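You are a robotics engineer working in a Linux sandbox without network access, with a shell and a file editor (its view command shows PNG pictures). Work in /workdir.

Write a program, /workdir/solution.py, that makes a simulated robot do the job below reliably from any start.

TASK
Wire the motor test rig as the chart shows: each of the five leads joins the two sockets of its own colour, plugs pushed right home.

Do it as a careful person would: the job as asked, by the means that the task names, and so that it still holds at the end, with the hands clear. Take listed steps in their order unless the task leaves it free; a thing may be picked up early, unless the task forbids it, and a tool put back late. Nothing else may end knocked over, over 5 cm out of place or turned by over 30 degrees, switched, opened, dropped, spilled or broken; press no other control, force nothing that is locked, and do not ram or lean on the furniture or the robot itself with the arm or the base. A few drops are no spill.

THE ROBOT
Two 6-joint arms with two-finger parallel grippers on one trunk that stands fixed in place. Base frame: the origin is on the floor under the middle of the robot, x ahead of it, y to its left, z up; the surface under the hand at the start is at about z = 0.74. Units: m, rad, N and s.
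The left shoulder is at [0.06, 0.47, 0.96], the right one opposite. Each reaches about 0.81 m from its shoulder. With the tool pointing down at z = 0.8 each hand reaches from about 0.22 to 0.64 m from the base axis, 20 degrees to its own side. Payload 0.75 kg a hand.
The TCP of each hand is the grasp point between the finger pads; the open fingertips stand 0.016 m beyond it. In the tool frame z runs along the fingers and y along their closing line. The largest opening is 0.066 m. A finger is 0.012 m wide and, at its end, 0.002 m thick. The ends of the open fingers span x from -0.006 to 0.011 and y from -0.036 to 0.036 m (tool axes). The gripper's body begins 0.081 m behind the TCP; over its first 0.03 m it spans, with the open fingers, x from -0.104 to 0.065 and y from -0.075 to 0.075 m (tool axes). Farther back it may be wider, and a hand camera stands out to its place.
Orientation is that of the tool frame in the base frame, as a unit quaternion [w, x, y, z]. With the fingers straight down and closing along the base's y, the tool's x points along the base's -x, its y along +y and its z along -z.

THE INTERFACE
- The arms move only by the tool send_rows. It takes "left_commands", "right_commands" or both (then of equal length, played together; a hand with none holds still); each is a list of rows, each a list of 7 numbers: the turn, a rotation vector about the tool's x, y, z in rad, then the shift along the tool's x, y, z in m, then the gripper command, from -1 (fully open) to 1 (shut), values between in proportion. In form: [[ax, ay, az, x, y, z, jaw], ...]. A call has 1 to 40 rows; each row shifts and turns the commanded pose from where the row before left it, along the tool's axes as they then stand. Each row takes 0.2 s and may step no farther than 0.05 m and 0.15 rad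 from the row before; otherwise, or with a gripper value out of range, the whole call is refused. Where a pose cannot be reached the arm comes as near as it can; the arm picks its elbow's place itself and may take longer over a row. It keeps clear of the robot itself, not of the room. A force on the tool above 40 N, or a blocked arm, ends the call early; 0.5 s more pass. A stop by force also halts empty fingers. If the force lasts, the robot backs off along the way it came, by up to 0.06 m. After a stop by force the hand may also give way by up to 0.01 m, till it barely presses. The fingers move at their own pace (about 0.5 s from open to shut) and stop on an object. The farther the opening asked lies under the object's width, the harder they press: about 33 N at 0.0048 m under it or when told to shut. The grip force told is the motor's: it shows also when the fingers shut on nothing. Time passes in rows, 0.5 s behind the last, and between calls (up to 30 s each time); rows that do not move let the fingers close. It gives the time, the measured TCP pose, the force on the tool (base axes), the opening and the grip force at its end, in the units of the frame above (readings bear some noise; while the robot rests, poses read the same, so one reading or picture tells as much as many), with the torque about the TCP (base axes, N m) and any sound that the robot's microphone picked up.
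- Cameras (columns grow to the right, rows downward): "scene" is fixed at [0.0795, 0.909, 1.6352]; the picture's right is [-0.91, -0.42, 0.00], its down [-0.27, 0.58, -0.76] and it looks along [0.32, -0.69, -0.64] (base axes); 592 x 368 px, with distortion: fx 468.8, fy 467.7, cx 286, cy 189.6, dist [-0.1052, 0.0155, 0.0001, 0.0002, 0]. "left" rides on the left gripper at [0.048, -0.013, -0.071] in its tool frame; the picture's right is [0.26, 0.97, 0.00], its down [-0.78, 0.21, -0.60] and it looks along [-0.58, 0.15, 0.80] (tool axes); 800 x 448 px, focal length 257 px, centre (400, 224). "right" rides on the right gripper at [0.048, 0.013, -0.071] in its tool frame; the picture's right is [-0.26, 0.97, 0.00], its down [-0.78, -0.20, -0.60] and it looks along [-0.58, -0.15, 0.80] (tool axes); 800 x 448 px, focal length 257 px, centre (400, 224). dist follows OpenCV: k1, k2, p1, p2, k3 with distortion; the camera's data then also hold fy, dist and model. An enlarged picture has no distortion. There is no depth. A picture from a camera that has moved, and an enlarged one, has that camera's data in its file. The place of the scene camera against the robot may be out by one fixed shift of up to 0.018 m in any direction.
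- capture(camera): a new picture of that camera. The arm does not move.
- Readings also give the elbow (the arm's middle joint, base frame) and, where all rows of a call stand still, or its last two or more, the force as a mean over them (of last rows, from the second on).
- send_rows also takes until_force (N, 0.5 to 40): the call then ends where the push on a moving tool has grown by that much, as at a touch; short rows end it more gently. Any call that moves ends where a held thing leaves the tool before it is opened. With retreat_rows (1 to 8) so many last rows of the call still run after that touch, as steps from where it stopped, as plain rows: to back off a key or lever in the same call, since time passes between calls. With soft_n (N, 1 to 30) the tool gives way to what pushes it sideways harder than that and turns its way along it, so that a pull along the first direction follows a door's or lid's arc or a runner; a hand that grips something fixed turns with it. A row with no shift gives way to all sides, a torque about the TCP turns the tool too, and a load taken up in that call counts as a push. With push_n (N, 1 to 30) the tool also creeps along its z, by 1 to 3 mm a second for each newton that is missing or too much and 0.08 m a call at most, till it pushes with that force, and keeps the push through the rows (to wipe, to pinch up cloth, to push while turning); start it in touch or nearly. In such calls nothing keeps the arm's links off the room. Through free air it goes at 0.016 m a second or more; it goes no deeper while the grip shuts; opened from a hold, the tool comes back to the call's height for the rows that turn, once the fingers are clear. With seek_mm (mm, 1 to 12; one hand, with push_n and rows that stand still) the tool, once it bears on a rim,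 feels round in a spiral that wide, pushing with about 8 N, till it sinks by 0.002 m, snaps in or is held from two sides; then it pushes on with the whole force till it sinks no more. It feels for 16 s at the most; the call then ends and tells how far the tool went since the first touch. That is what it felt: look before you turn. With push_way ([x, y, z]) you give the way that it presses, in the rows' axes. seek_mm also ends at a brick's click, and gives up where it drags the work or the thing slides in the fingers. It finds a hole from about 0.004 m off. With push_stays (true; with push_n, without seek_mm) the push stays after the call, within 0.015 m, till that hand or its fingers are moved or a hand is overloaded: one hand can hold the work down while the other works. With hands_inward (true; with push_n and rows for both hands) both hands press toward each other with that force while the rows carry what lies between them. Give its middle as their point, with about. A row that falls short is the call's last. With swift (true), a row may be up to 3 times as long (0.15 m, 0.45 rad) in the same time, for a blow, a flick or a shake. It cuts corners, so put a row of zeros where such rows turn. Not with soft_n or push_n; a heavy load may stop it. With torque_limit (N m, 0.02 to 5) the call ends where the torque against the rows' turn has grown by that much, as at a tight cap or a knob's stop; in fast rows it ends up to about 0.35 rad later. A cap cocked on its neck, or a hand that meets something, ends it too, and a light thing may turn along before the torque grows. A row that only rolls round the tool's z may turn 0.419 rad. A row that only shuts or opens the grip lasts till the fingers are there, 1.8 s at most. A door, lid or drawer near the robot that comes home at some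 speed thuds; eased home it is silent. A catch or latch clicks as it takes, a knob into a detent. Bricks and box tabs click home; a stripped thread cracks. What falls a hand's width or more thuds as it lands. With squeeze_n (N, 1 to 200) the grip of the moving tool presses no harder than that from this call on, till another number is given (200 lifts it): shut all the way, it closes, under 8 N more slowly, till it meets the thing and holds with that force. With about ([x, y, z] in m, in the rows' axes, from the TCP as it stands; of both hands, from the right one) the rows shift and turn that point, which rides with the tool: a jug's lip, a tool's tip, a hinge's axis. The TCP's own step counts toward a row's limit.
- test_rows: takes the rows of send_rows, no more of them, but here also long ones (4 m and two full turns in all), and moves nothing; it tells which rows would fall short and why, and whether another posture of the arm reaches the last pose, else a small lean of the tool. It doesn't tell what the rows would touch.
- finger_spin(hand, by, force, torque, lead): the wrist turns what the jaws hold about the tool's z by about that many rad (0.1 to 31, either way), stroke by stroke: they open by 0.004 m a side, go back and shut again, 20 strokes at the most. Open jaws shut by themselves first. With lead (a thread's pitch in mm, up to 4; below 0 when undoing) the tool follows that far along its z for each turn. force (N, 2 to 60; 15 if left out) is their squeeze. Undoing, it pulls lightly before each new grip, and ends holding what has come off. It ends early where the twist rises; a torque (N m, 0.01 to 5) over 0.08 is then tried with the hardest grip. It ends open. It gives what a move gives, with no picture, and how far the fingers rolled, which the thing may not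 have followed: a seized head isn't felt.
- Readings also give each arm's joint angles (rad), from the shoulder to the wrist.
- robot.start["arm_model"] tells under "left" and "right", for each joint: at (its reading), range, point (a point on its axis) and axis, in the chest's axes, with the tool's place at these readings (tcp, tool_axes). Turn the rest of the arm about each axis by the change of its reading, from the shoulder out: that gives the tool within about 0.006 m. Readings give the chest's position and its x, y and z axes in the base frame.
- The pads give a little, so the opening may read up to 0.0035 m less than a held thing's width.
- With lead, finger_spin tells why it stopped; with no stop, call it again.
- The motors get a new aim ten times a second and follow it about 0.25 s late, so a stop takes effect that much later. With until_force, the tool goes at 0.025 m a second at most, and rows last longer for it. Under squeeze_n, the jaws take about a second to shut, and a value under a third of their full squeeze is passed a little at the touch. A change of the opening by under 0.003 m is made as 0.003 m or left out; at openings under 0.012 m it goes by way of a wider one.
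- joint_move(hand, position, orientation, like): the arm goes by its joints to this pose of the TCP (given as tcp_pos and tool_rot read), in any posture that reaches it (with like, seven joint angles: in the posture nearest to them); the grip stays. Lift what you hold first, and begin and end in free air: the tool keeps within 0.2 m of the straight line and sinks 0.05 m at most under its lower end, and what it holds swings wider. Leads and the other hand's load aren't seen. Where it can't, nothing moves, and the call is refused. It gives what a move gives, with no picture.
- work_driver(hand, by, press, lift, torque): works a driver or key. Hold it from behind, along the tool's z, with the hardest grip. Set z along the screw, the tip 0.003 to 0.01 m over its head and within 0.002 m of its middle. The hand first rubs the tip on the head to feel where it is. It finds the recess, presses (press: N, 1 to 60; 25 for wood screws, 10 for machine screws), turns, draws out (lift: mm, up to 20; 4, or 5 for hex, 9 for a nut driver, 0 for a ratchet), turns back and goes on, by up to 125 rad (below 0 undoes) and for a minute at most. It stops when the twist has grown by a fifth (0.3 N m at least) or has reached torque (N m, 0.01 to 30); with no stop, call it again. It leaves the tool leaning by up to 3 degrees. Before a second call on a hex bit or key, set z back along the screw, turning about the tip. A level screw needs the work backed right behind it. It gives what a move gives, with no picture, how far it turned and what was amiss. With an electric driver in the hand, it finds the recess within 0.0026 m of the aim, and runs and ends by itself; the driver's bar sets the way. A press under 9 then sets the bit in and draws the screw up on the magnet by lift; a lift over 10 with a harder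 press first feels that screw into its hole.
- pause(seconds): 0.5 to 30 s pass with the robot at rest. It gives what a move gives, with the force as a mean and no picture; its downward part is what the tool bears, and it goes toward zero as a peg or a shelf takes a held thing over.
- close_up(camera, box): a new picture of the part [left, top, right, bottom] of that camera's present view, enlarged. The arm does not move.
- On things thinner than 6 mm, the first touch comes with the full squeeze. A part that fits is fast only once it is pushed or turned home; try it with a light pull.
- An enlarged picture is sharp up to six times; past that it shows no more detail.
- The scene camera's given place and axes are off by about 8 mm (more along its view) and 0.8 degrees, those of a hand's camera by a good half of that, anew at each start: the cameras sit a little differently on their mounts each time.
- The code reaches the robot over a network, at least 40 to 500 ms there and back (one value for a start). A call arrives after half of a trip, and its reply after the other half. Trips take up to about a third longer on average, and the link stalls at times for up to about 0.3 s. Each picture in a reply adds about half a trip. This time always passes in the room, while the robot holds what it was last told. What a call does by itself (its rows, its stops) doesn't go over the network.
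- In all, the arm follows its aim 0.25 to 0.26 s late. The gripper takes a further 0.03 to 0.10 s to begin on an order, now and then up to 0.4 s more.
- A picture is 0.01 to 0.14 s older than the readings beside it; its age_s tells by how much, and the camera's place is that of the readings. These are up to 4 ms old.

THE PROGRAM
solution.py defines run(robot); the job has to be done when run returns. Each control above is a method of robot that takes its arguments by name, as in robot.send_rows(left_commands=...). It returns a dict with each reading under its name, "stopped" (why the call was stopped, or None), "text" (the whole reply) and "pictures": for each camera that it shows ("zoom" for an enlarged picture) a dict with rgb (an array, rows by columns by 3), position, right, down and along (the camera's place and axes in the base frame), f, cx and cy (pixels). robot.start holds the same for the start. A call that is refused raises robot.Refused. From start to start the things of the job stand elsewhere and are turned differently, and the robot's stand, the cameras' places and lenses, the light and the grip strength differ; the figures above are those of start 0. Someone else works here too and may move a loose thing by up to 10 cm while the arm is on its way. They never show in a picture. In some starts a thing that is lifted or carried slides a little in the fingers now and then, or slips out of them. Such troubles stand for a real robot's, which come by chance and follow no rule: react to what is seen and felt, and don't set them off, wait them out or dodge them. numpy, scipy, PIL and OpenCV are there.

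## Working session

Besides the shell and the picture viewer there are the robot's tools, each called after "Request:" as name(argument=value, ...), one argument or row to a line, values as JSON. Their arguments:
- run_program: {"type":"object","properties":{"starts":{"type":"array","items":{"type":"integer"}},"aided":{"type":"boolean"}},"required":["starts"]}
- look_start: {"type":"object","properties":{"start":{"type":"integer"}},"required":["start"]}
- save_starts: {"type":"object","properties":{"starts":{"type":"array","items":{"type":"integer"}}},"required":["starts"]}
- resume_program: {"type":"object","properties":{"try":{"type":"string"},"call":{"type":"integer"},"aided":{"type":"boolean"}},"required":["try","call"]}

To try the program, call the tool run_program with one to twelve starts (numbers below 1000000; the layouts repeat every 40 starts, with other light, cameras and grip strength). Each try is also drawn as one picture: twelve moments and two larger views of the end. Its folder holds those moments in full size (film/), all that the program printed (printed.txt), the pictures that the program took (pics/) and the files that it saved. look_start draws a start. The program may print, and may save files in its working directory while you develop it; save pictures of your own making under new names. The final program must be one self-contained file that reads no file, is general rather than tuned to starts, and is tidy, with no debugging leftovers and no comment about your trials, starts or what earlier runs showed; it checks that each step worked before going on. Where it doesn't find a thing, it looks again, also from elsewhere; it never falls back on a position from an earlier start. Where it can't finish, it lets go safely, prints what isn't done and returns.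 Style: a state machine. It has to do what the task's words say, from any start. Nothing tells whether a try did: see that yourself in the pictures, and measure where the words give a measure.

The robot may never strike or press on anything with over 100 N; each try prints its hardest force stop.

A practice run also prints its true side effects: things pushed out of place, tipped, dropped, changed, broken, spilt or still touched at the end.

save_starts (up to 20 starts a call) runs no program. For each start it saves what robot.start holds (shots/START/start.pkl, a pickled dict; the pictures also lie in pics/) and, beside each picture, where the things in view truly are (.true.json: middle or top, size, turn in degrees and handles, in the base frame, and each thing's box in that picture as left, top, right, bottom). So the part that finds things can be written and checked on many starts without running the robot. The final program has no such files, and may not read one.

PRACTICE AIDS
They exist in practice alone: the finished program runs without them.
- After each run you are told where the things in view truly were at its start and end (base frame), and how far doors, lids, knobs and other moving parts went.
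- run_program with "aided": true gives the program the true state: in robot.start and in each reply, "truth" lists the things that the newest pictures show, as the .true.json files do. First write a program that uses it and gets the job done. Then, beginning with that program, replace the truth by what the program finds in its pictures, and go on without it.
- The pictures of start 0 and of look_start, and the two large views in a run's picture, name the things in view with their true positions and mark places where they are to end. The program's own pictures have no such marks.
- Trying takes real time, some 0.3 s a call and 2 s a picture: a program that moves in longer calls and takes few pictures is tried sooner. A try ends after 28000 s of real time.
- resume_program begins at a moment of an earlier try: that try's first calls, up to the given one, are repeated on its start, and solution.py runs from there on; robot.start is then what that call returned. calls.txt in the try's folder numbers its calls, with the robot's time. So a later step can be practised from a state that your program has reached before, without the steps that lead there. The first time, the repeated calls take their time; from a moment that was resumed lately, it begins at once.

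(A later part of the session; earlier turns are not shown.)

Request:
run_program(
  starts=[6036,6037,6038,6039,6041,6042,6045,6047,6048,6051,6053,6054],
)

```text
start 6036: the program ran to its end; ended at 919 s after 510 calls; force stops 0; side effects: none; picture: runs/040_start6036/film.png
truly, at the start (base frame, m): blue lead middle [0.273, -0.021, 0.742]; blue plug middle [0.288, 0.147, 0.745], turned -4.0 degrees; blue plug middle [0.259, -0.19, 0.745], turned -5.0 degrees; red lead middle [0.338, 0.045, 0.742]; red plug middle [0.34, 0.214, 0.745], turned 174.0 degrees; red plug middle [0.336, -0.124, 0.745], turned 1.0 degrees; green lead middle [0.365, -0.124, 0.742]; green plug middle [0.36, 0.045, 0.745], turned -178.0 degrees; green plug middle [0.37, -0.293, 0.745], turned 3.0 degrees; black lead middle [0.414, 0.103, 0.742]; black plug middle [0.435, 0.271, 0.745], turned 172.0 degrees; black plug middle [0.395, -0.065, 0.745], turned -6.0 degrees; yellow lead middle [0.434, -0.011, 0.742]; yellow plug middle [0.483, 0.15, 0.745], turned 162.0 degrees; yellow plug middle [0.386, -0.174, 0.745], turned -50.0 degrees; scrap tray middle [0.45, -0.475, 0.751], turned -90.0 degrees
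truly, at the end (base frame, m): blue lead middle [0.426, -0.113, 0.775]; blue plug middle [0.484, 0.015, 0.778], turned 93.0 degrees; blue plug middle [0.484, -0.236, 0.778], turned -86.0 degrees; red lead middle [0.4, 0.139, 0.765]; red plug middle [0.484, 0.221, 0.778], turned 89.0 degrees; red plug middle [0.484, 0.056, 0.778], turned 87.0 degrees; green lead middle [0.397, -0.13, 0.762]; green plug middle [0.484, -0.067, 0.778], turned -20.0 degrees; green plug middle [0.484, -0.195, 0.778], turned -1.0 degrees; black lead middle [0.395, 0.137, 0.762]; black plug middle [0.484, 0.18, 0.778], turned -94.0 degrees; black plug middle [0.484, 0.097, 0.778], turned -77.0 degrees; yellow lead middle [0.398, -0.088, 0.758]; yellow plug middle [0.484, -0.026, 0.778], turned -90.0 degrees; yellow plug middle [0.484, -0.154, 0.778], turned 81.0 degrees; clutch nut middle [0.31, -0.57, 0.746], turned -90.0 degrees

start 6037: the program ran to its end; ended at 1614 s after 897 calls; force stops 0; side effects: none; picture: runs/040_start6037/film.png
truly, at the start (base frame, m): blue lead middle [0.231, 0.072, 0.742]; blue plug middle [0.24, 0.241, 0.745], turned -2.0 degrees; blue plug middle [0.223, -0.097, 0.745], turned -3.0 degrees; red lead middle [0.377, 0.082, 0.742]; red plug middle [0.35, 0.249, 0.745], turned -176.0 degrees; red plug middle [0.404, -0.085, 0.745], turned 11.0 degrees; green lead middle [0.316, -0.1, 0.744]; green plug middle [0.317, 0.066, 0.746], turned 177.0 degrees; green plug middle [0.33, -0.267, 0.745], turned 4.0 degrees; black lead middle [0.308, 0.012, 0.743]; black plug middle [0.293, 0.181, 0.745], turned 10.0 degrees; black plug middle [0.342, -0.151, 0.746], turned -134.0 degrees; yellow lead middle [0.433, -0.075, 0.742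]; yellow plug middle [0.435, 0.094, 0.745], turned 178.0 degrees; yellow plug middle [0.432, -0.244, 0.745], turned 1.0 degrees; wiring chart middle [0.645, -0.01, 0.873], turned -90.0 degrees
truly, at the end (base frame, m): blue lead middle [0.383, -0.112, 0.777]; blue plug middle [0.434, 0.015, 0.778], turned -88.0 degrees; blue plug middle [0.434, -0.236, 0.778], turned 89.0 degrees; red lead middle [0.352, 0.134, 0.761]; red plug middle [0.434, 0.22, 0.778], turned -91.0 degrees; red plug middle [0.434, 0.056, 0.778], turned 58.0 degrees; green lead middle [0.349, -0.143, 0.759]; green plug middle [0.434, -0.067, 0.778], turned 9.0 degrees; green plug middle [0.434, -0.195, 0.778], turned 92.0 degrees; black lead middle [0.344, 0.137, 0.764]; black plug middle [0.434, 0.18, 0.778], turned 61.0 degrees; black plug middle [0.434, 0.097, 0.778], turned -158.0 degrees; yellow lead middle [0.35, -0.104, 0.761]; yellow plug middle [0.434, -0.026, 0.778], turned -90.0 degrees; yellow plug middle [0.434, -0.154, 0.778], turned -101.0 degrees; scrap tray middle [0.4, -0.475, 0.751], turned -90.0 degrees
fetch: stopped in row 12 (right hand): the force on the tool changed by as much as was asked; the commanded pose now lies on the row's line, as far along as the tool got

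start 6038: the program ran to its end; ended at 1240 s after 632 calls; force stops 0; side effects: none; picture: runs/040_start6038/film.png
truly, at the start (base frame, m): blue lead middle [0.299, -0.022, 0.742]; blue plug middle [0.274, 0.145, 0.745], turned 7.0 degrees; blue plug middle [0.324, -0.189, 0.745], turned 1.0 degrees; red lead middle [0.305, 0.054, 0.742]; red plug middle [0.283, 0.222, 0.745], turned -172.0 degrees; red plug middle [0.326, -0.114, 0.745], turned 30.0 degrees; green lead middle [0.364, -0.058, 0.742]; green plug middle [0.344, 0.11, 0.745], turned -173.0 degrees; green plug middle [0.385, -0.226, 0.745], turned 8.0 degrees; black lead middle [0.476, -0.017, 0.742]; black plug middle [0.47, 0.152, 0.745], turned -179.0 degrees; black plug middle [0.483, -0.186, 0.745], turned 4.0 degrees; yellow lead middle [0.434, 0.074, 0.743]; yellow plug middle [0.385, 0.235, 0.745], turned 18.0 degrees; yellow plug middle [0.485, -0.087, 0.746], turned -97.0 degrees
truly, at the end (base frame, m): blue lead middle [0.426, -0.063, 0.777]; blue plug middle [0.484, 0.065, 0.778], turned -93.0 degrees; blue plug middle [0.484, -0.186, 0.778], turned -73.0 degrees; red lead middle [0.4, 0.189, 0.765]; red plug middle [0.484, 0.271, 0.778], turned 93.0 degrees; red plug middle [0.484, 0.106, 0.778], turned -134.0 degrees; green lead middle [0.408, -0.058, 0.76]; green plug middle [0.484, -0.017, 0.778], turned 89.0 degrees; green plug middle [0.484, -0.145, 0.778], turned 126.0 degrees; black lead middle [0.395, 0.187, 0.76]; black plug middle [0.484, 0.23, 0.778], turned -84.0 degrees; black plug middle [0.484, 0.147, 0.778], turned 101.0 degrees; yellow lead middle [0.397, -0.029, 0.767]; yellow plug middle [0.484, -0.104, 0.778], turned -65.0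 degrees; yellow plug middle [0.484, 0.024, 0.778], turned 90.0 degrees; clutch nut middle [0.31, -0.52, 0.746], turned -90.0 degrees

start 6039: the program ran to its end; ended at 2378 s after 1093 calls; force stops 0; side effects: none; picture: runs/040_start6039/film.png
truly, at the start (base frame, m): blue lead middle [0.363, -0.144, 0.744]; blue plug middle [0.412, 0.016, 0.746], turned -31.0 degrees; blue plug middle [0.346, -0.312, 0.746], turned 176.0 degrees; red lead middle [0.314, -0.009, 0.742]; red plug middle [0.301, 0.159, 0.745], turned 179.0 degrees; red plug middle [0.328, -0.178, 0.745], turned 32.0 degrees; green lead middle [0.339, -0.035, 0.744]; green plug middle [0.344, 0.133, 0.745], turned 7.0 degrees; green plug middle [0.303, -0.199, 0.746], turned -107.0 degrees; black lead middle [0.367, 0.077, 0.742]; black plug middle [0.345, 0.245, 0.745], turned -173.0 degrees; black plug middle [0.391, -0.09, 0.745], turned 17.0 degrees; yellow lead middle [0.45, -0.029, 0.742]; yellow plug middle [0.443, 0.14, 0.745], turned -179.0 degrees; yellow plug middle [0.457, -0.198, 0.745], turned 3.0 degrees; wiring chart middle [0.695, -0.01, 0.873], turned -90.0 degrees
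truly, at the end (base frame, m): blue lead middle [0.427, -0.109, 0.785]; blue plug middle [0.484, 0.015, 0.778], turned -89.0 degrees; blue plug middle [0.484, -0.236, 0.778], turned -90.0 degrees; red lead middle [0.4, 0.139, 0.764]; red plug middle [0.484, 0.221, 0.778], turned 96.0 degrees; red plug middle [0.484, 0.056, 0.778], turned 90.0 degrees; green lead middle [0.405, -0.112, 0.761]; green plug middle [0.484, -0.067, 0.778], turned 84.0 degrees; green plug middle [0.484, -0.195, 0.778], turned 127.0 degrees; black lead middle [0.426, 0.167, 0.77]; black plug middle [0.484, 0.18, 0.778], turned -92.0 degrees; black plug middle [0.484, 0.097, 0.778], turned 90.0 degrees; yellow lead middle [0.409, -0.076, 0.771]; yellow plug middle [0.484, -0.026, 0.778], turned 90.0 degrees; yellow plug middle [0.484, -0.154, 0.778], turned 90.0 degrees; clutch nut middle [0.31, -0.57, 0.746], turned -90.0 degrees
lift: stopped in row 8 (right hand): the held thing left the tool; the commanded pose is now the measured one

start 6041: the program ran to its end; ended at 1080 s after 620 calls; force stops 0; side effects: none; picture: runs/040_start6041/film.png
truly, at the start (base frame, m): blue lead middle [0.282, -0.101, 0.742]; blue plug middle [0.269, 0.068, 0.745], turned 5.0 degrees; blue plug middle [0.294, -0.269, 0.745], turned 4.0 degrees; red lead middle [0.298, 0.036, 0.742]; red plug middle [0.288, 0.204, 0.745], turned 178.0 degrees; red plug middle [0.308, -0.133, 0.745], turned 6.0 degrees; green lead middle [0.47, -0.08, 0.742]; green plug middle [0.459, 0.089, 0.745], turned -178.0 degrees; green plug middle [0.483, -0.249, 0.745], turned 4.0 degrees; black lead middle [0.447, 0.04, 0.743]; black plug middle [0.413, 0.206, 0.745], turned -173.0 degrees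; black plug middle [0.486, -0.124, 0.746], turned -77.0 degrees; yellow lead middle [0.385, -0.023, 0.742]; yellow plug middle [0.348, 0.141, 0.745], turned -169.0 degrees; yellow plug middle [0.424, -0.188, 0.745], turned 14.0 degrees; wiring chart middle [0.695, -0.06, 0.873], turned -90.0 degrees
truly, at the end (base frame, m): blue lead middle [0.427, -0.163, 0.776]; blue plug middle [0.484, -0.035, 0.778], turned 92.0 degrees; blue plug middle [0.484, -0.286, 0.778], turned 90.0 degrees; red lead middle [0.4, 0.089, 0.765]; red plug middle [0.484, 0.171, 0.778], turned -91.0 degrees; red plug middle [0.484, 0.006, 0.778], turned 89.0 degrees; green lead middle [0.398, -0.183, 0.762]; green plug middle [0.484, -0.117, 0.778], turned 90.0 degrees; green plug middle [0.484, -0.245, 0.778], turned 90.0 degrees; black lead middle [0.395, 0.089, 0.761]; black plug middle [0.484, 0.13, 0.778], turned -101.0 degrees; black plug middle [0.484, 0.047, 0.778], turned -90.0 degrees; yellow lead middle [0.398, -0.145, 0.761]; yellow plug middle [0.484, -0.076, 0.778], turned -90.0 degrees; yellow plug middle [0.484, -0.204, 0.778], turned 90.0 degrees; scrap tray middle [0.45, -0.525, 0.751], turned -90.0 degrees

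start 6042: the program ran to its end; ended at 957 s after 562 calls; force stops 0; side effects: none; picture: runs/040_start6042/film.png
truly, at the start (base frame, m): blue lead middle [0.334, 0.013, 0.742]; blue plug middle [0.339, 0.182, 0.745], turned -1.0 degrees; blue plug middle [0.329, -0.156, 0.745], turned 75.0 degrees; red lead middle [0.372, -0.042, 0.742]; red plug middle [0.378, 0.127, 0.745], turned 172.0 degrees; red plug middle [0.366, -0.211, 0.745], turned 0.0 degrees; green lead middle [0.406, -0.046, 0.742]; green plug middle [0.407, 0.122, 0.745], turned 180.0 degrees; green plug middle [0.405, -0.215, 0.745], turned 1.0 degrees; black lead middle [0.476, 0.125, 0.742]; black plug middle [0.517, 0.288, 0.745], turned 165.0 degrees; black plug middle [0.436, -0.04, 0.745], turned -13.0 degrees; yellow lead middle [0.491, -0.068, 0.742]; yellow plug middle [0.509, 0.1, 0.745], turned 172.0 degrees; yellow plug middle [0.474, -0.236, 0.745], turned -5.0 degrees
truly, at the end (base frame, m): blue lead middle [0.476, -0.113, 0.776]; blue plug middle [0.534, 0.015, 0.778], turned 93.0 degrees; blue plug middle [0.534, -0.236, 0.778], turned 91.0 degrees; red lead middle [0.449, 0.14, 0.763]; red plug middle [0.534, 0.221, 0.778], turned -46.0 degrees; red plug middle [0.534, 0.056, 0.778], turned 91.0 degrees; green lead middle [0.448, -0.13, 0.759]; green plug middle [0.534, -0.067, 0.778], turned 91.0 degrees; green plug middle [0.534, -0.195, 0.778], turned 165.0 degrees; black lead middle [0.448, 0.145, 0.763]; black plug middle [0.534, 0.18, 0.778], turned 87.0 degrees; black plug middle [0.534, 0.097, 0.778], turned 91.0 degrees; yellow lead middle [0.45, -0.089, 0.765]; yellow plug middle [0.534, -0.026, 0.778], turned 90.0 degrees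; yellow plug middle [0.534, -0.154, 0.778], turned 175.0 degrees; clutch nut middle [0.36, -0.57, 0.746], turned -90.0 degrees

start 6045: the program ran to its end; ended at 718 s after 472 calls; force stops 0; side effects: none; picture: runs/040_start6045/film.png
truly, at the start (base frame, m): blue lead middle [0.275, -0.099, 0.742]; blue plug middle [0.275, 0.07, 0.745], turned 1.0 degrees; blue plug middle [0.275, -0.268, 0.745], turned 0.0 degrees; red lead middle [0.317, 0.046, 0.742]; red plug middle [0.328, 0.214, 0.745], turned 171.0 degrees; red plug middle [0.307, -0.123, 0.745], turned -1.0 degrees; green lead middle [0.335, -0.101, 0.742]; green plug middle [0.357, 0.067, 0.745], turned 173.0 degrees; green plug middle [0.315, -0.269, 0.745], turned -6.0 degrees; black lead middle [0.39, 0.093, 0.742]; black plug middle [0.389, 0.262, 0.745], turned 180.0 degrees; black plug middle [0.392, -0.076, 0.745], turned 2.0 degrees; yellow lead middle [0.409, -0.013, 0.742]; yellow plug middle [0.418, 0.156, 0.745], turned 158.0 degrees; yellow plug middle [0.389, -0.181, 0.745], turned -43.0 degrees; wiring chart middle [0.695, -0.01, 0.873], turned -90.0 degrees
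truly, at the end (base frame, m): blue lead middle [0.426, -0.113, 0.775]; blue plug middle [0.484, 0.015, 0.778], turned 93.0 degrees; blue plug middle [0.484, -0.236, 0.778], turned -76.0 degrees; red lead middle [0.4, 0.139, 0.765]; red plug middle [0.484, 0.221, 0.778], turned 89.0 degrees; red plug middle [0.484, 0.056, 0.778], turned 88.0 degrees; green lead middle [0.397, -0.13, 0.763]; green plug middle [0.484, -0.067, 0.778], turned -80.0 degrees; green plug middle [0.484, -0.195, 0.778], turned -105.0 degrees; black lead middle [0.395, 0.138, 0.761]; black plug middle [0.484, 0.18, 0.778], turned -92.0 degrees; black plug middle [0.484, 0.097, 0.778], turned -90.0 degrees; yellow lead middle [0.397, -0.089, 0.76]; yellow plug middle [0.484, -0.026, 0.778], turned -90.0 degrees; yellow plug middle [0.484, -0.154, 0.778], turned -162.0 degrees; clutch nut middle [0.31, -0.57, 0.746], turned -90.0 degrees

start 6047: the program ran to its end; ended at 1160 s after 659 calls; force stops 0; side effects: none; picture: runs/040_start6047/film.png
truly, at the start (base frame, m): blue lead middle [0.324, -0.194, 0.742]; blue plug middle [0.292, -0.028, 0.745], turned -1.0 degrees; blue plug middle [0.356, -0.359, 0.745], turned -6.0 degrees; red lead middle [0.343, -0.118, 0.743]; red plug middle [0.378, 0.047, 0.745], turned 172.0 degrees; red plug middle [0.308, -0.283, 0.745], turned -21.0 degrees; green lead middle [0.468, -0.172, 0.743]; green plug middle [0.523, -0.012, 0.746], turned -96.0 degrees; green plug middle [0.414, -0.332, 0.745], turned -10.0 degrees; black lead middle [0.435, -0.081, 0.742]; black plug middle [0.445, 0.087, 0.745], turned 175.0 degrees; black plug middle [0.414, -0.249, 0.745], turned -9.0 degrees; yellow lead middle [0.503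, -0.088, 0.742]; yellow plug middle [0.52, 0.08, 0.745], turned 172.0 degrees; yellow plug middle [0.488, -0.256, 0.745], turned 55.0 degrees; scrap tray middle [0.5, -0.575, 0.751], turned -90.0 degrees
truly, at the end (base frame, m): blue lead middle [0.477, -0.213, 0.775]; blue plug middle [0.534, -0.085, 0.778], turned 89.0 degrees; blue plug middle [0.534, -0.336, 0.778], turned 91.0 degrees; red lead middle [0.45, 0.041, 0.762]; red plug middle [0.534, 0.121, 0.778], turned -95.0 degrees; red plug middle [0.534, -0.044, 0.778], turned -89.0 degrees; green lead middle [0.448, -0.231, 0.76]; green plug middle [0.534, -0.167, 0.778], turned 88.0 degrees; green plug middle [0.534, -0.295, 0.778], turned 92.0 degrees; black lead middle [0.445, 0.036, 0.758]; black plug middle [0.534, 0.08, 0.778], turned -91.0 degrees; black plug middle [0.534, -0.003, 0.778], turned -91.0 degrees; yellow lead middle [0.45, -0.199, 0.763]; yellow plug middle [0.534, -0.126, 0.778], turned 105.0 degrees; yellow plug middle [0.534, -0.254, 0.778], turned 97.0 degrees; scrap tray middle [0.5, -0.575, 0.751], turned -90.0 degrees

start 6048: the program ran to its end; ended at 774 s after 500 calls; force stops 0; side effects: none; picture: runs/040_start6048/film.png
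truly, at the start (base frame, m): blue lead middle [0.315, -0.112, 0.742]; blue plug middle [0.337, 0.056, 0.745], turned -7.0 degrees; blue plug middle [0.294, -0.279, 0.745], turned -7.0 degrees; red lead middle [0.366, 0.051, 0.742]; red plug middle [0.366, 0.22, 0.745], turned 174.0 degrees; red plug middle [0.366, -0.118, 0.745], turned 2.0 degrees; green lead middle [0.391, -0.107, 0.742]; green plug middle [0.391, 0.062, 0.745], turned -180.0 degrees; green plug middle [0.393, -0.276, 0.745], turned 1.0 degrees; black lead middle [0.438, -0.088, 0.742]; black plug middle [0.44, 0.081, 0.745], turned 179.0 degrees; black plug middle [0.437, -0.257, 0.745], turned 0.0 degrees; yellow lead middle [0.499, -0.193, 0.742]; yellow plug middle [0.514, -0.025, 0.745], turned 173.0 degrees; yellow plug middle [0.485, -0.362, 0.745], turned -4.0 degrees
truly, at the end (base frame, m): blue lead middle [0.476, -0.163, 0.775]; blue plug middle [0.534, -0.035, 0.778], turned 93.0 degrees; blue plug middle [0.534, -0.286, 0.778], turned 137.0 degrees; red lead middle [0.45, 0.089, 0.767]; red plug middle [0.534, 0.171, 0.778], turned -89.0 degrees; red plug middle [0.534, 0.006, 0.778], turned -90.0 degrees; green lead middle [0.446, -0.177, 0.762]; green plug middle [0.534, -0.117, 0.778], turned 96.0 degrees; green plug middle [0.534, -0.245, 0.778], turned -119.0 degrees; black lead middle [0.442, 0.088, 0.762]; black plug middle [0.534, 0.13, 0.778], turned -90.0 degrees; black plug middle [0.534, 0.047, 0.778], turned -89.0 degrees; yellow lead middle [0.448, -0.145, 0.759]; yellow plug middle [0.534, -0.076, 0.778], turned 89.0 degrees; yellow plug middle [0.534, -0.204, 0.778], turned 150.0 degrees; clutch nut middle [0.36, -0.62, 0.746], turned -90.0 degrees

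start 6051: the program ran to its end; ended at 988 s after 537 calls; force stops 0; side effects: none; picture: runs/040_start6051/film.png
truly, at the start (base frame, m): blue lead middle [0.248, -0.048, 0.742]; blue plug middle [0.256, 0.121, 0.745], turned -2.0 degrees; blue plug middle [0.241, -0.217, 0.745], turned 44.0 degrees; red lead middle [0.318, -0.109, 0.742]; red plug middle [0.315, 0.06, 0.745], turned 175.0 degrees; red plug middle [0.32, -0.278, 0.745], turned 3.0 degrees; green lead middle [0.467, -0.015, 0.742]; green plug middle [0.459, 0.154, 0.745], turned -177.0 degrees; green plug middle [0.476, -0.184, 0.745], turned 11.0 degrees; black lead middle [0.399, -0.071, 0.742]; black plug middle [0.396, 0.097, 0.745], turned -180.0 degrees; black plug middle [0.403, -0.24, 0.745], turned 2.0 degrees; yellow lead middle [0.463, -0.091, 0.743]; yellow plug middle [0.472, 0.079, 0.745], turned -8.0 degrees; yellow plug middle [0.475, -0.259, 0.745], turned 149.0 degrees; wiring chart middle [0.696, -0.098, 0.873], turned -89.0 degrees
truly, at the end (base frame, m): blue lead middle [0.427, -0.162, 0.776]; blue plug middle [0.484, -0.035, 0.778], turned 89.0 degrees; blue plug middle [0.484, -0.286, 0.778], turned 90.0 degrees; red lead middle [0.399, 0.089, 0.771]; red plug middle [0.484, 0.171, 0.778], turned -92.0 degrees; red plug middle [0.484, 0.006, 0.778], turned 89.0 degrees; green lead middle [0.4, -0.19, 0.761]; green plug middle [0.484, -0.117, 0.778], turned -90.0 degrees; green plug middle [0.484, -0.245, 0.778], turned -90.0 degrees; black lead middle [0.393, 0.088, 0.765]; black plug middle [0.484, 0.13, 0.778], turned 90.0 degrees; black plug middle [0.484, 0.047, 0.778], turned 90.0 degrees; yellow lead middle [0.407, -0.145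, 0.761]; yellow plug middle [0.484, -0.076, 0.778], turned 90.0 degrees; yellow plug middle [0.484, -0.204, 0.778], turned -100.0 degrees; scrap tray middle [0.45, -0.525, 0.751], turned -90.0 degrees

start 6053: the program ran to its end; ended at 907 s after 543 calls; force stops 0; side effects: none; picture: runs/040_start6053/film.png
truly, at the start (base frame, m): blue lead middle [0.252, 0.033, 0.742]; blue plug middle [0.227, 0.2, 0.745], turned 9.0 degrees; blue plug middle [0.276, -0.134, 0.745], turned 8.0 degrees; red lead middle [0.325, -0.021, 0.742]; red plug middle [0.326, 0.147, 0.745], turned -96.0 degrees; red plug middle [0.312, -0.187, 0.745], turned -8.0 degrees; green lead middle [0.319, -0.008, 0.744]; green plug middle [0.272, 0.155, 0.745], turned 169.0 degrees; green plug middle [0.365, -0.171, 0.745], turned -26.0 degrees; black lead middle [0.458, 0.05, 0.742]; black plug middle [0.454, 0.219, 0.745], turned -179.0 degrees; black plug middle [0.463, -0.119, 0.745], turned 2.0 degrees; yellow lead middle [0.422, -0.048, 0.742]; yellow plug middle [0.418, 0.121, 0.745], turned 180.0 degrees; yellow plug middle [0.427, -0.217, 0.745], turned 3.0 degrees; wiring chart middle [0.695, -0.01, 0.873], turned -90.0 degrees
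truly, at the end (base frame, m): blue lead middle [0.426, -0.113, 0.775]; blue plug middle [0.484, 0.015, 0.778], turned 93.0 degrees; blue plug middle [0.484, -0.236, 0.778], turned -164.0 degrees; red lead middle [0.4, 0.138, 0.764]; red plug middle [0.484, 0.221, 0.778], turned 86.0 degrees; red plug middle [0.484, 0.056, 0.778], turned 93.0 degrees; green lead middle [0.398, -0.129, 0.761]; green plug middle [0.484, -0.067, 0.778], turned 89.0 degrees; green plug middle [0.484, -0.195, 0.778], turned -166.0 degrees; black lead middle [0.395, 0.132, 0.759]; black plug middle [0.484, 0.18, 0.778], turned 88.0 degrees; black plug middle [0.484, 0.097, 0.778], turned 55.0 degrees; yellow lead middle [0.397, -0.093, 0.761]; yellow plug middle [0.484, -0.026, 0.778], turned 89.0 degrees; yellow plug middle [0.484, -0.154, 0.778], turned 90.0 degrees; clutch nut middle [0.31, -0.57, 0.746], turned -90.0 degrees

start 6054: the program ran to its end; ended at 873 s after 513 calls; force stops 0; side effects: none; picture: runs/040_start6054/film.png
truly, at the start (base frame, m): blue lead middle [0.323, -0.068, 0.742]; blue plug middle [0.333, 0.101, 0.745], turned -3.0 degrees; blue plug middle [0.312, -0.237, 0.745], turned -4.0 degrees; red lead middle [0.389, 0.114, 0.742]; red plug middle [0.404, 0.282, 0.745], turned 173.0 degrees; red plug middle [0.374, -0.054, 0.745], turned -3.0 degrees; green lead middle [0.411, -0.117, 0.742]; green plug middle [0.421, 0.051, 0.745], turned 94.0 degrees; green plug middle [0.401, -0.286, 0.745], turned -2.0 degrees; black lead middle [0.425, 0.035, 0.742]; black plug middle [0.411, 0.203, 0.745], turned -176.0 degrees; black plug middle [0.441, -0.133, 0.745], turned 6.0 degrees; yellow lead middle [0.477, -0.075, 0.742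]; yellow plug middle [0.486, 0.094, 0.745], turned 175.0 degrees; yellow plug middle [0.469, -0.244, 0.745], turned -2.0 degrees
truly, at the end (base frame, m): blue lead middle [0.476, -0.113, 0.775]; blue plug middle [0.534, 0.015, 0.778], turned 92.0 degrees; blue plug middle [0.534, -0.236, 0.778], turned -92.0 degrees; red lead middle [0.45, 0.138, 0.766]; red plug middle [0.534, 0.22, 0.778], turned -74.0 degrees; red plug middle [0.534, 0.056, 0.778], turned 90.0 degrees; green lead middle [0.446, -0.132, 0.763]; green plug middle [0.534, -0.067, 0.778], turned -90.0 degrees; green plug middle [0.534, -0.195, 0.778], turned -115.0 degrees; black lead middle [0.445, 0.137, 0.76]; black plug middle [0.534, 0.18, 0.778], turned -90.0 degrees; black plug middle [0.534, 0.097, 0.778], turned 89.0 degrees; yellow lead middle [0.448, -0.091, 0.759]; yellow plug middle [0.534, -0.026, 0.778], turned -90.0 degrees; yellow plug middle [0.534, -0.154, 0.778], turned 98.0 degrees; clutch nut middle [0.36, -0.57, 0.746], turned -90.0 degrees
```

View /workdir/runs/040_start6039/film.png

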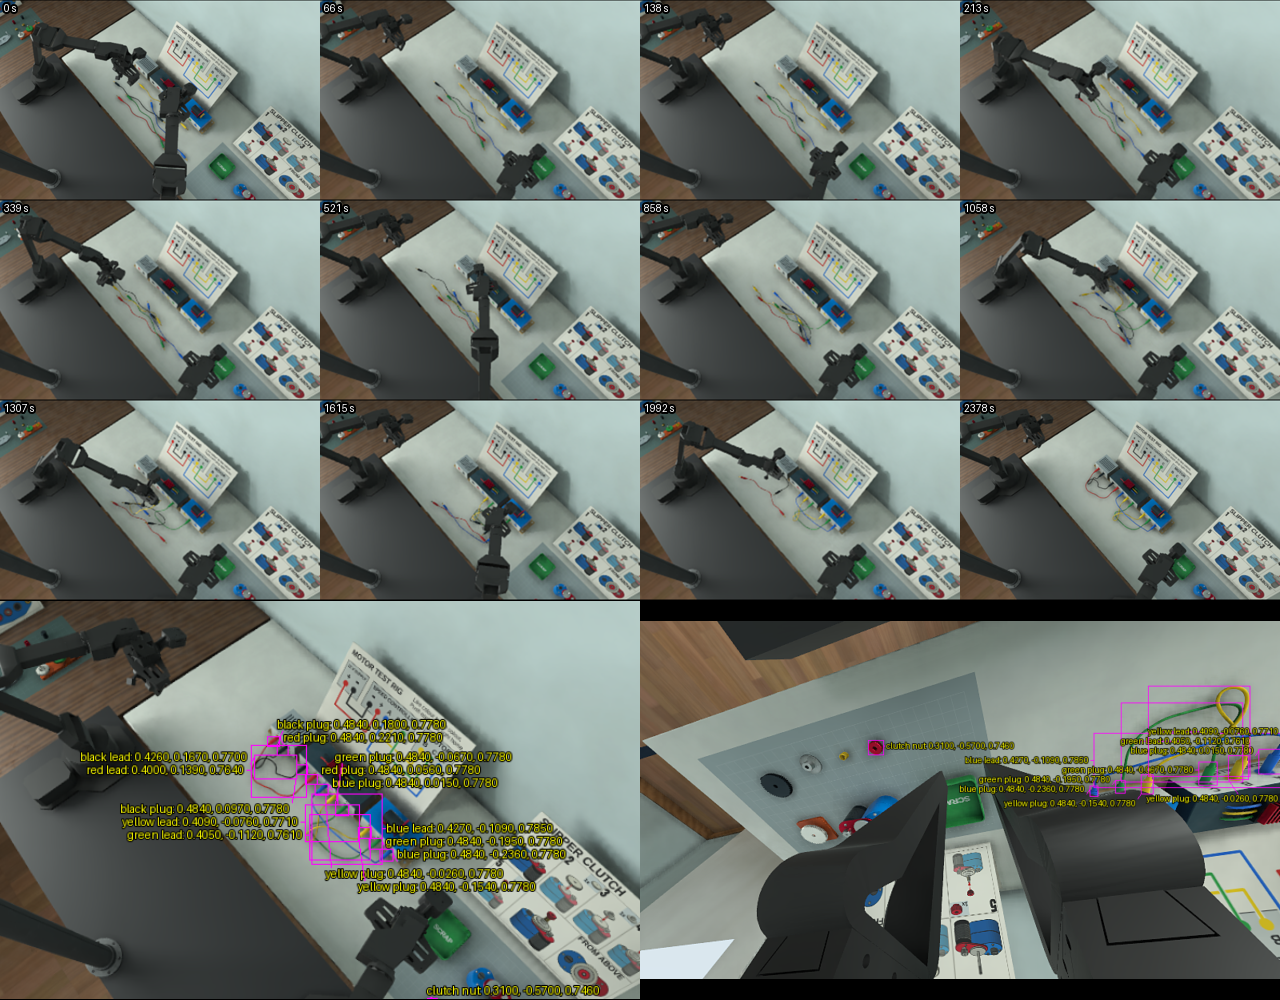

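```bash
cd /workdir && for d in runs/038_* runs/039_* runs/040_*; do cmp -s solution.py $d/solution.py || echo DIFF $d; done; grep -H . runs/03[89]_*/printed.txt runs/040_*/printed.txt | cut -c1-130
```

```text
runs/038_start6015/printed.txt:lift: stopped in row 6 (right hand): the held thing left the tool; the commanded pose is now the me
runs/038_start6015/printed.txt:carry: stopped in row 8 (right hand): the force on the tool passed its limit at 40 N (the readings 
runs/038_start6015/printed.txt:recover: the arm fell short
runs/038_start6015/printed.txt:push: stopped in row 2 (left hand): the force on the tool passed its limit at 40 N (the readings ar
runs/038_start6016/printed.txt:push: stopped in row 2 (left hand): the force on the tool passed its limit at 40 N (the readings ar
runs/038_start6021/printed.txt:push: stopped in row 6 (left hand): the force on the tool passed its limit at 40 N (the readings ar
runs/038_start6021/printed.txt:fetch: stopped in row 6 (right hand): the force on the tool changed by as much as was asked; the co
runs/039_start6028/printed.txt:push: stopped in row 2 (left hand): the force on the tool passed its limit at 40 N (the readings ar
runs/039_start6028/printed.txt:fetch: stopped in row 10 (left hand): the force on the tool changed by as much as was asked; the co
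runs/039_start6032/printed.txt:push: stopped in row 2 (right hand): the force on the tool passed its limit at 40 N (the readings a
runs/039_start6033/printed.txt:fetch: stopped in row 8 (right hand): the force on the tool changed by as much as was asked; the co
runs/040_start6037/printed.txt:fetch: stopped in row 12 (right hand): the force on the tool changed by as much as was asked; the c
runs/040_start6039/printed.txt:lift: stopped in row 8 (right hand): the held thing left the tool; the commanded pose is now the me
```

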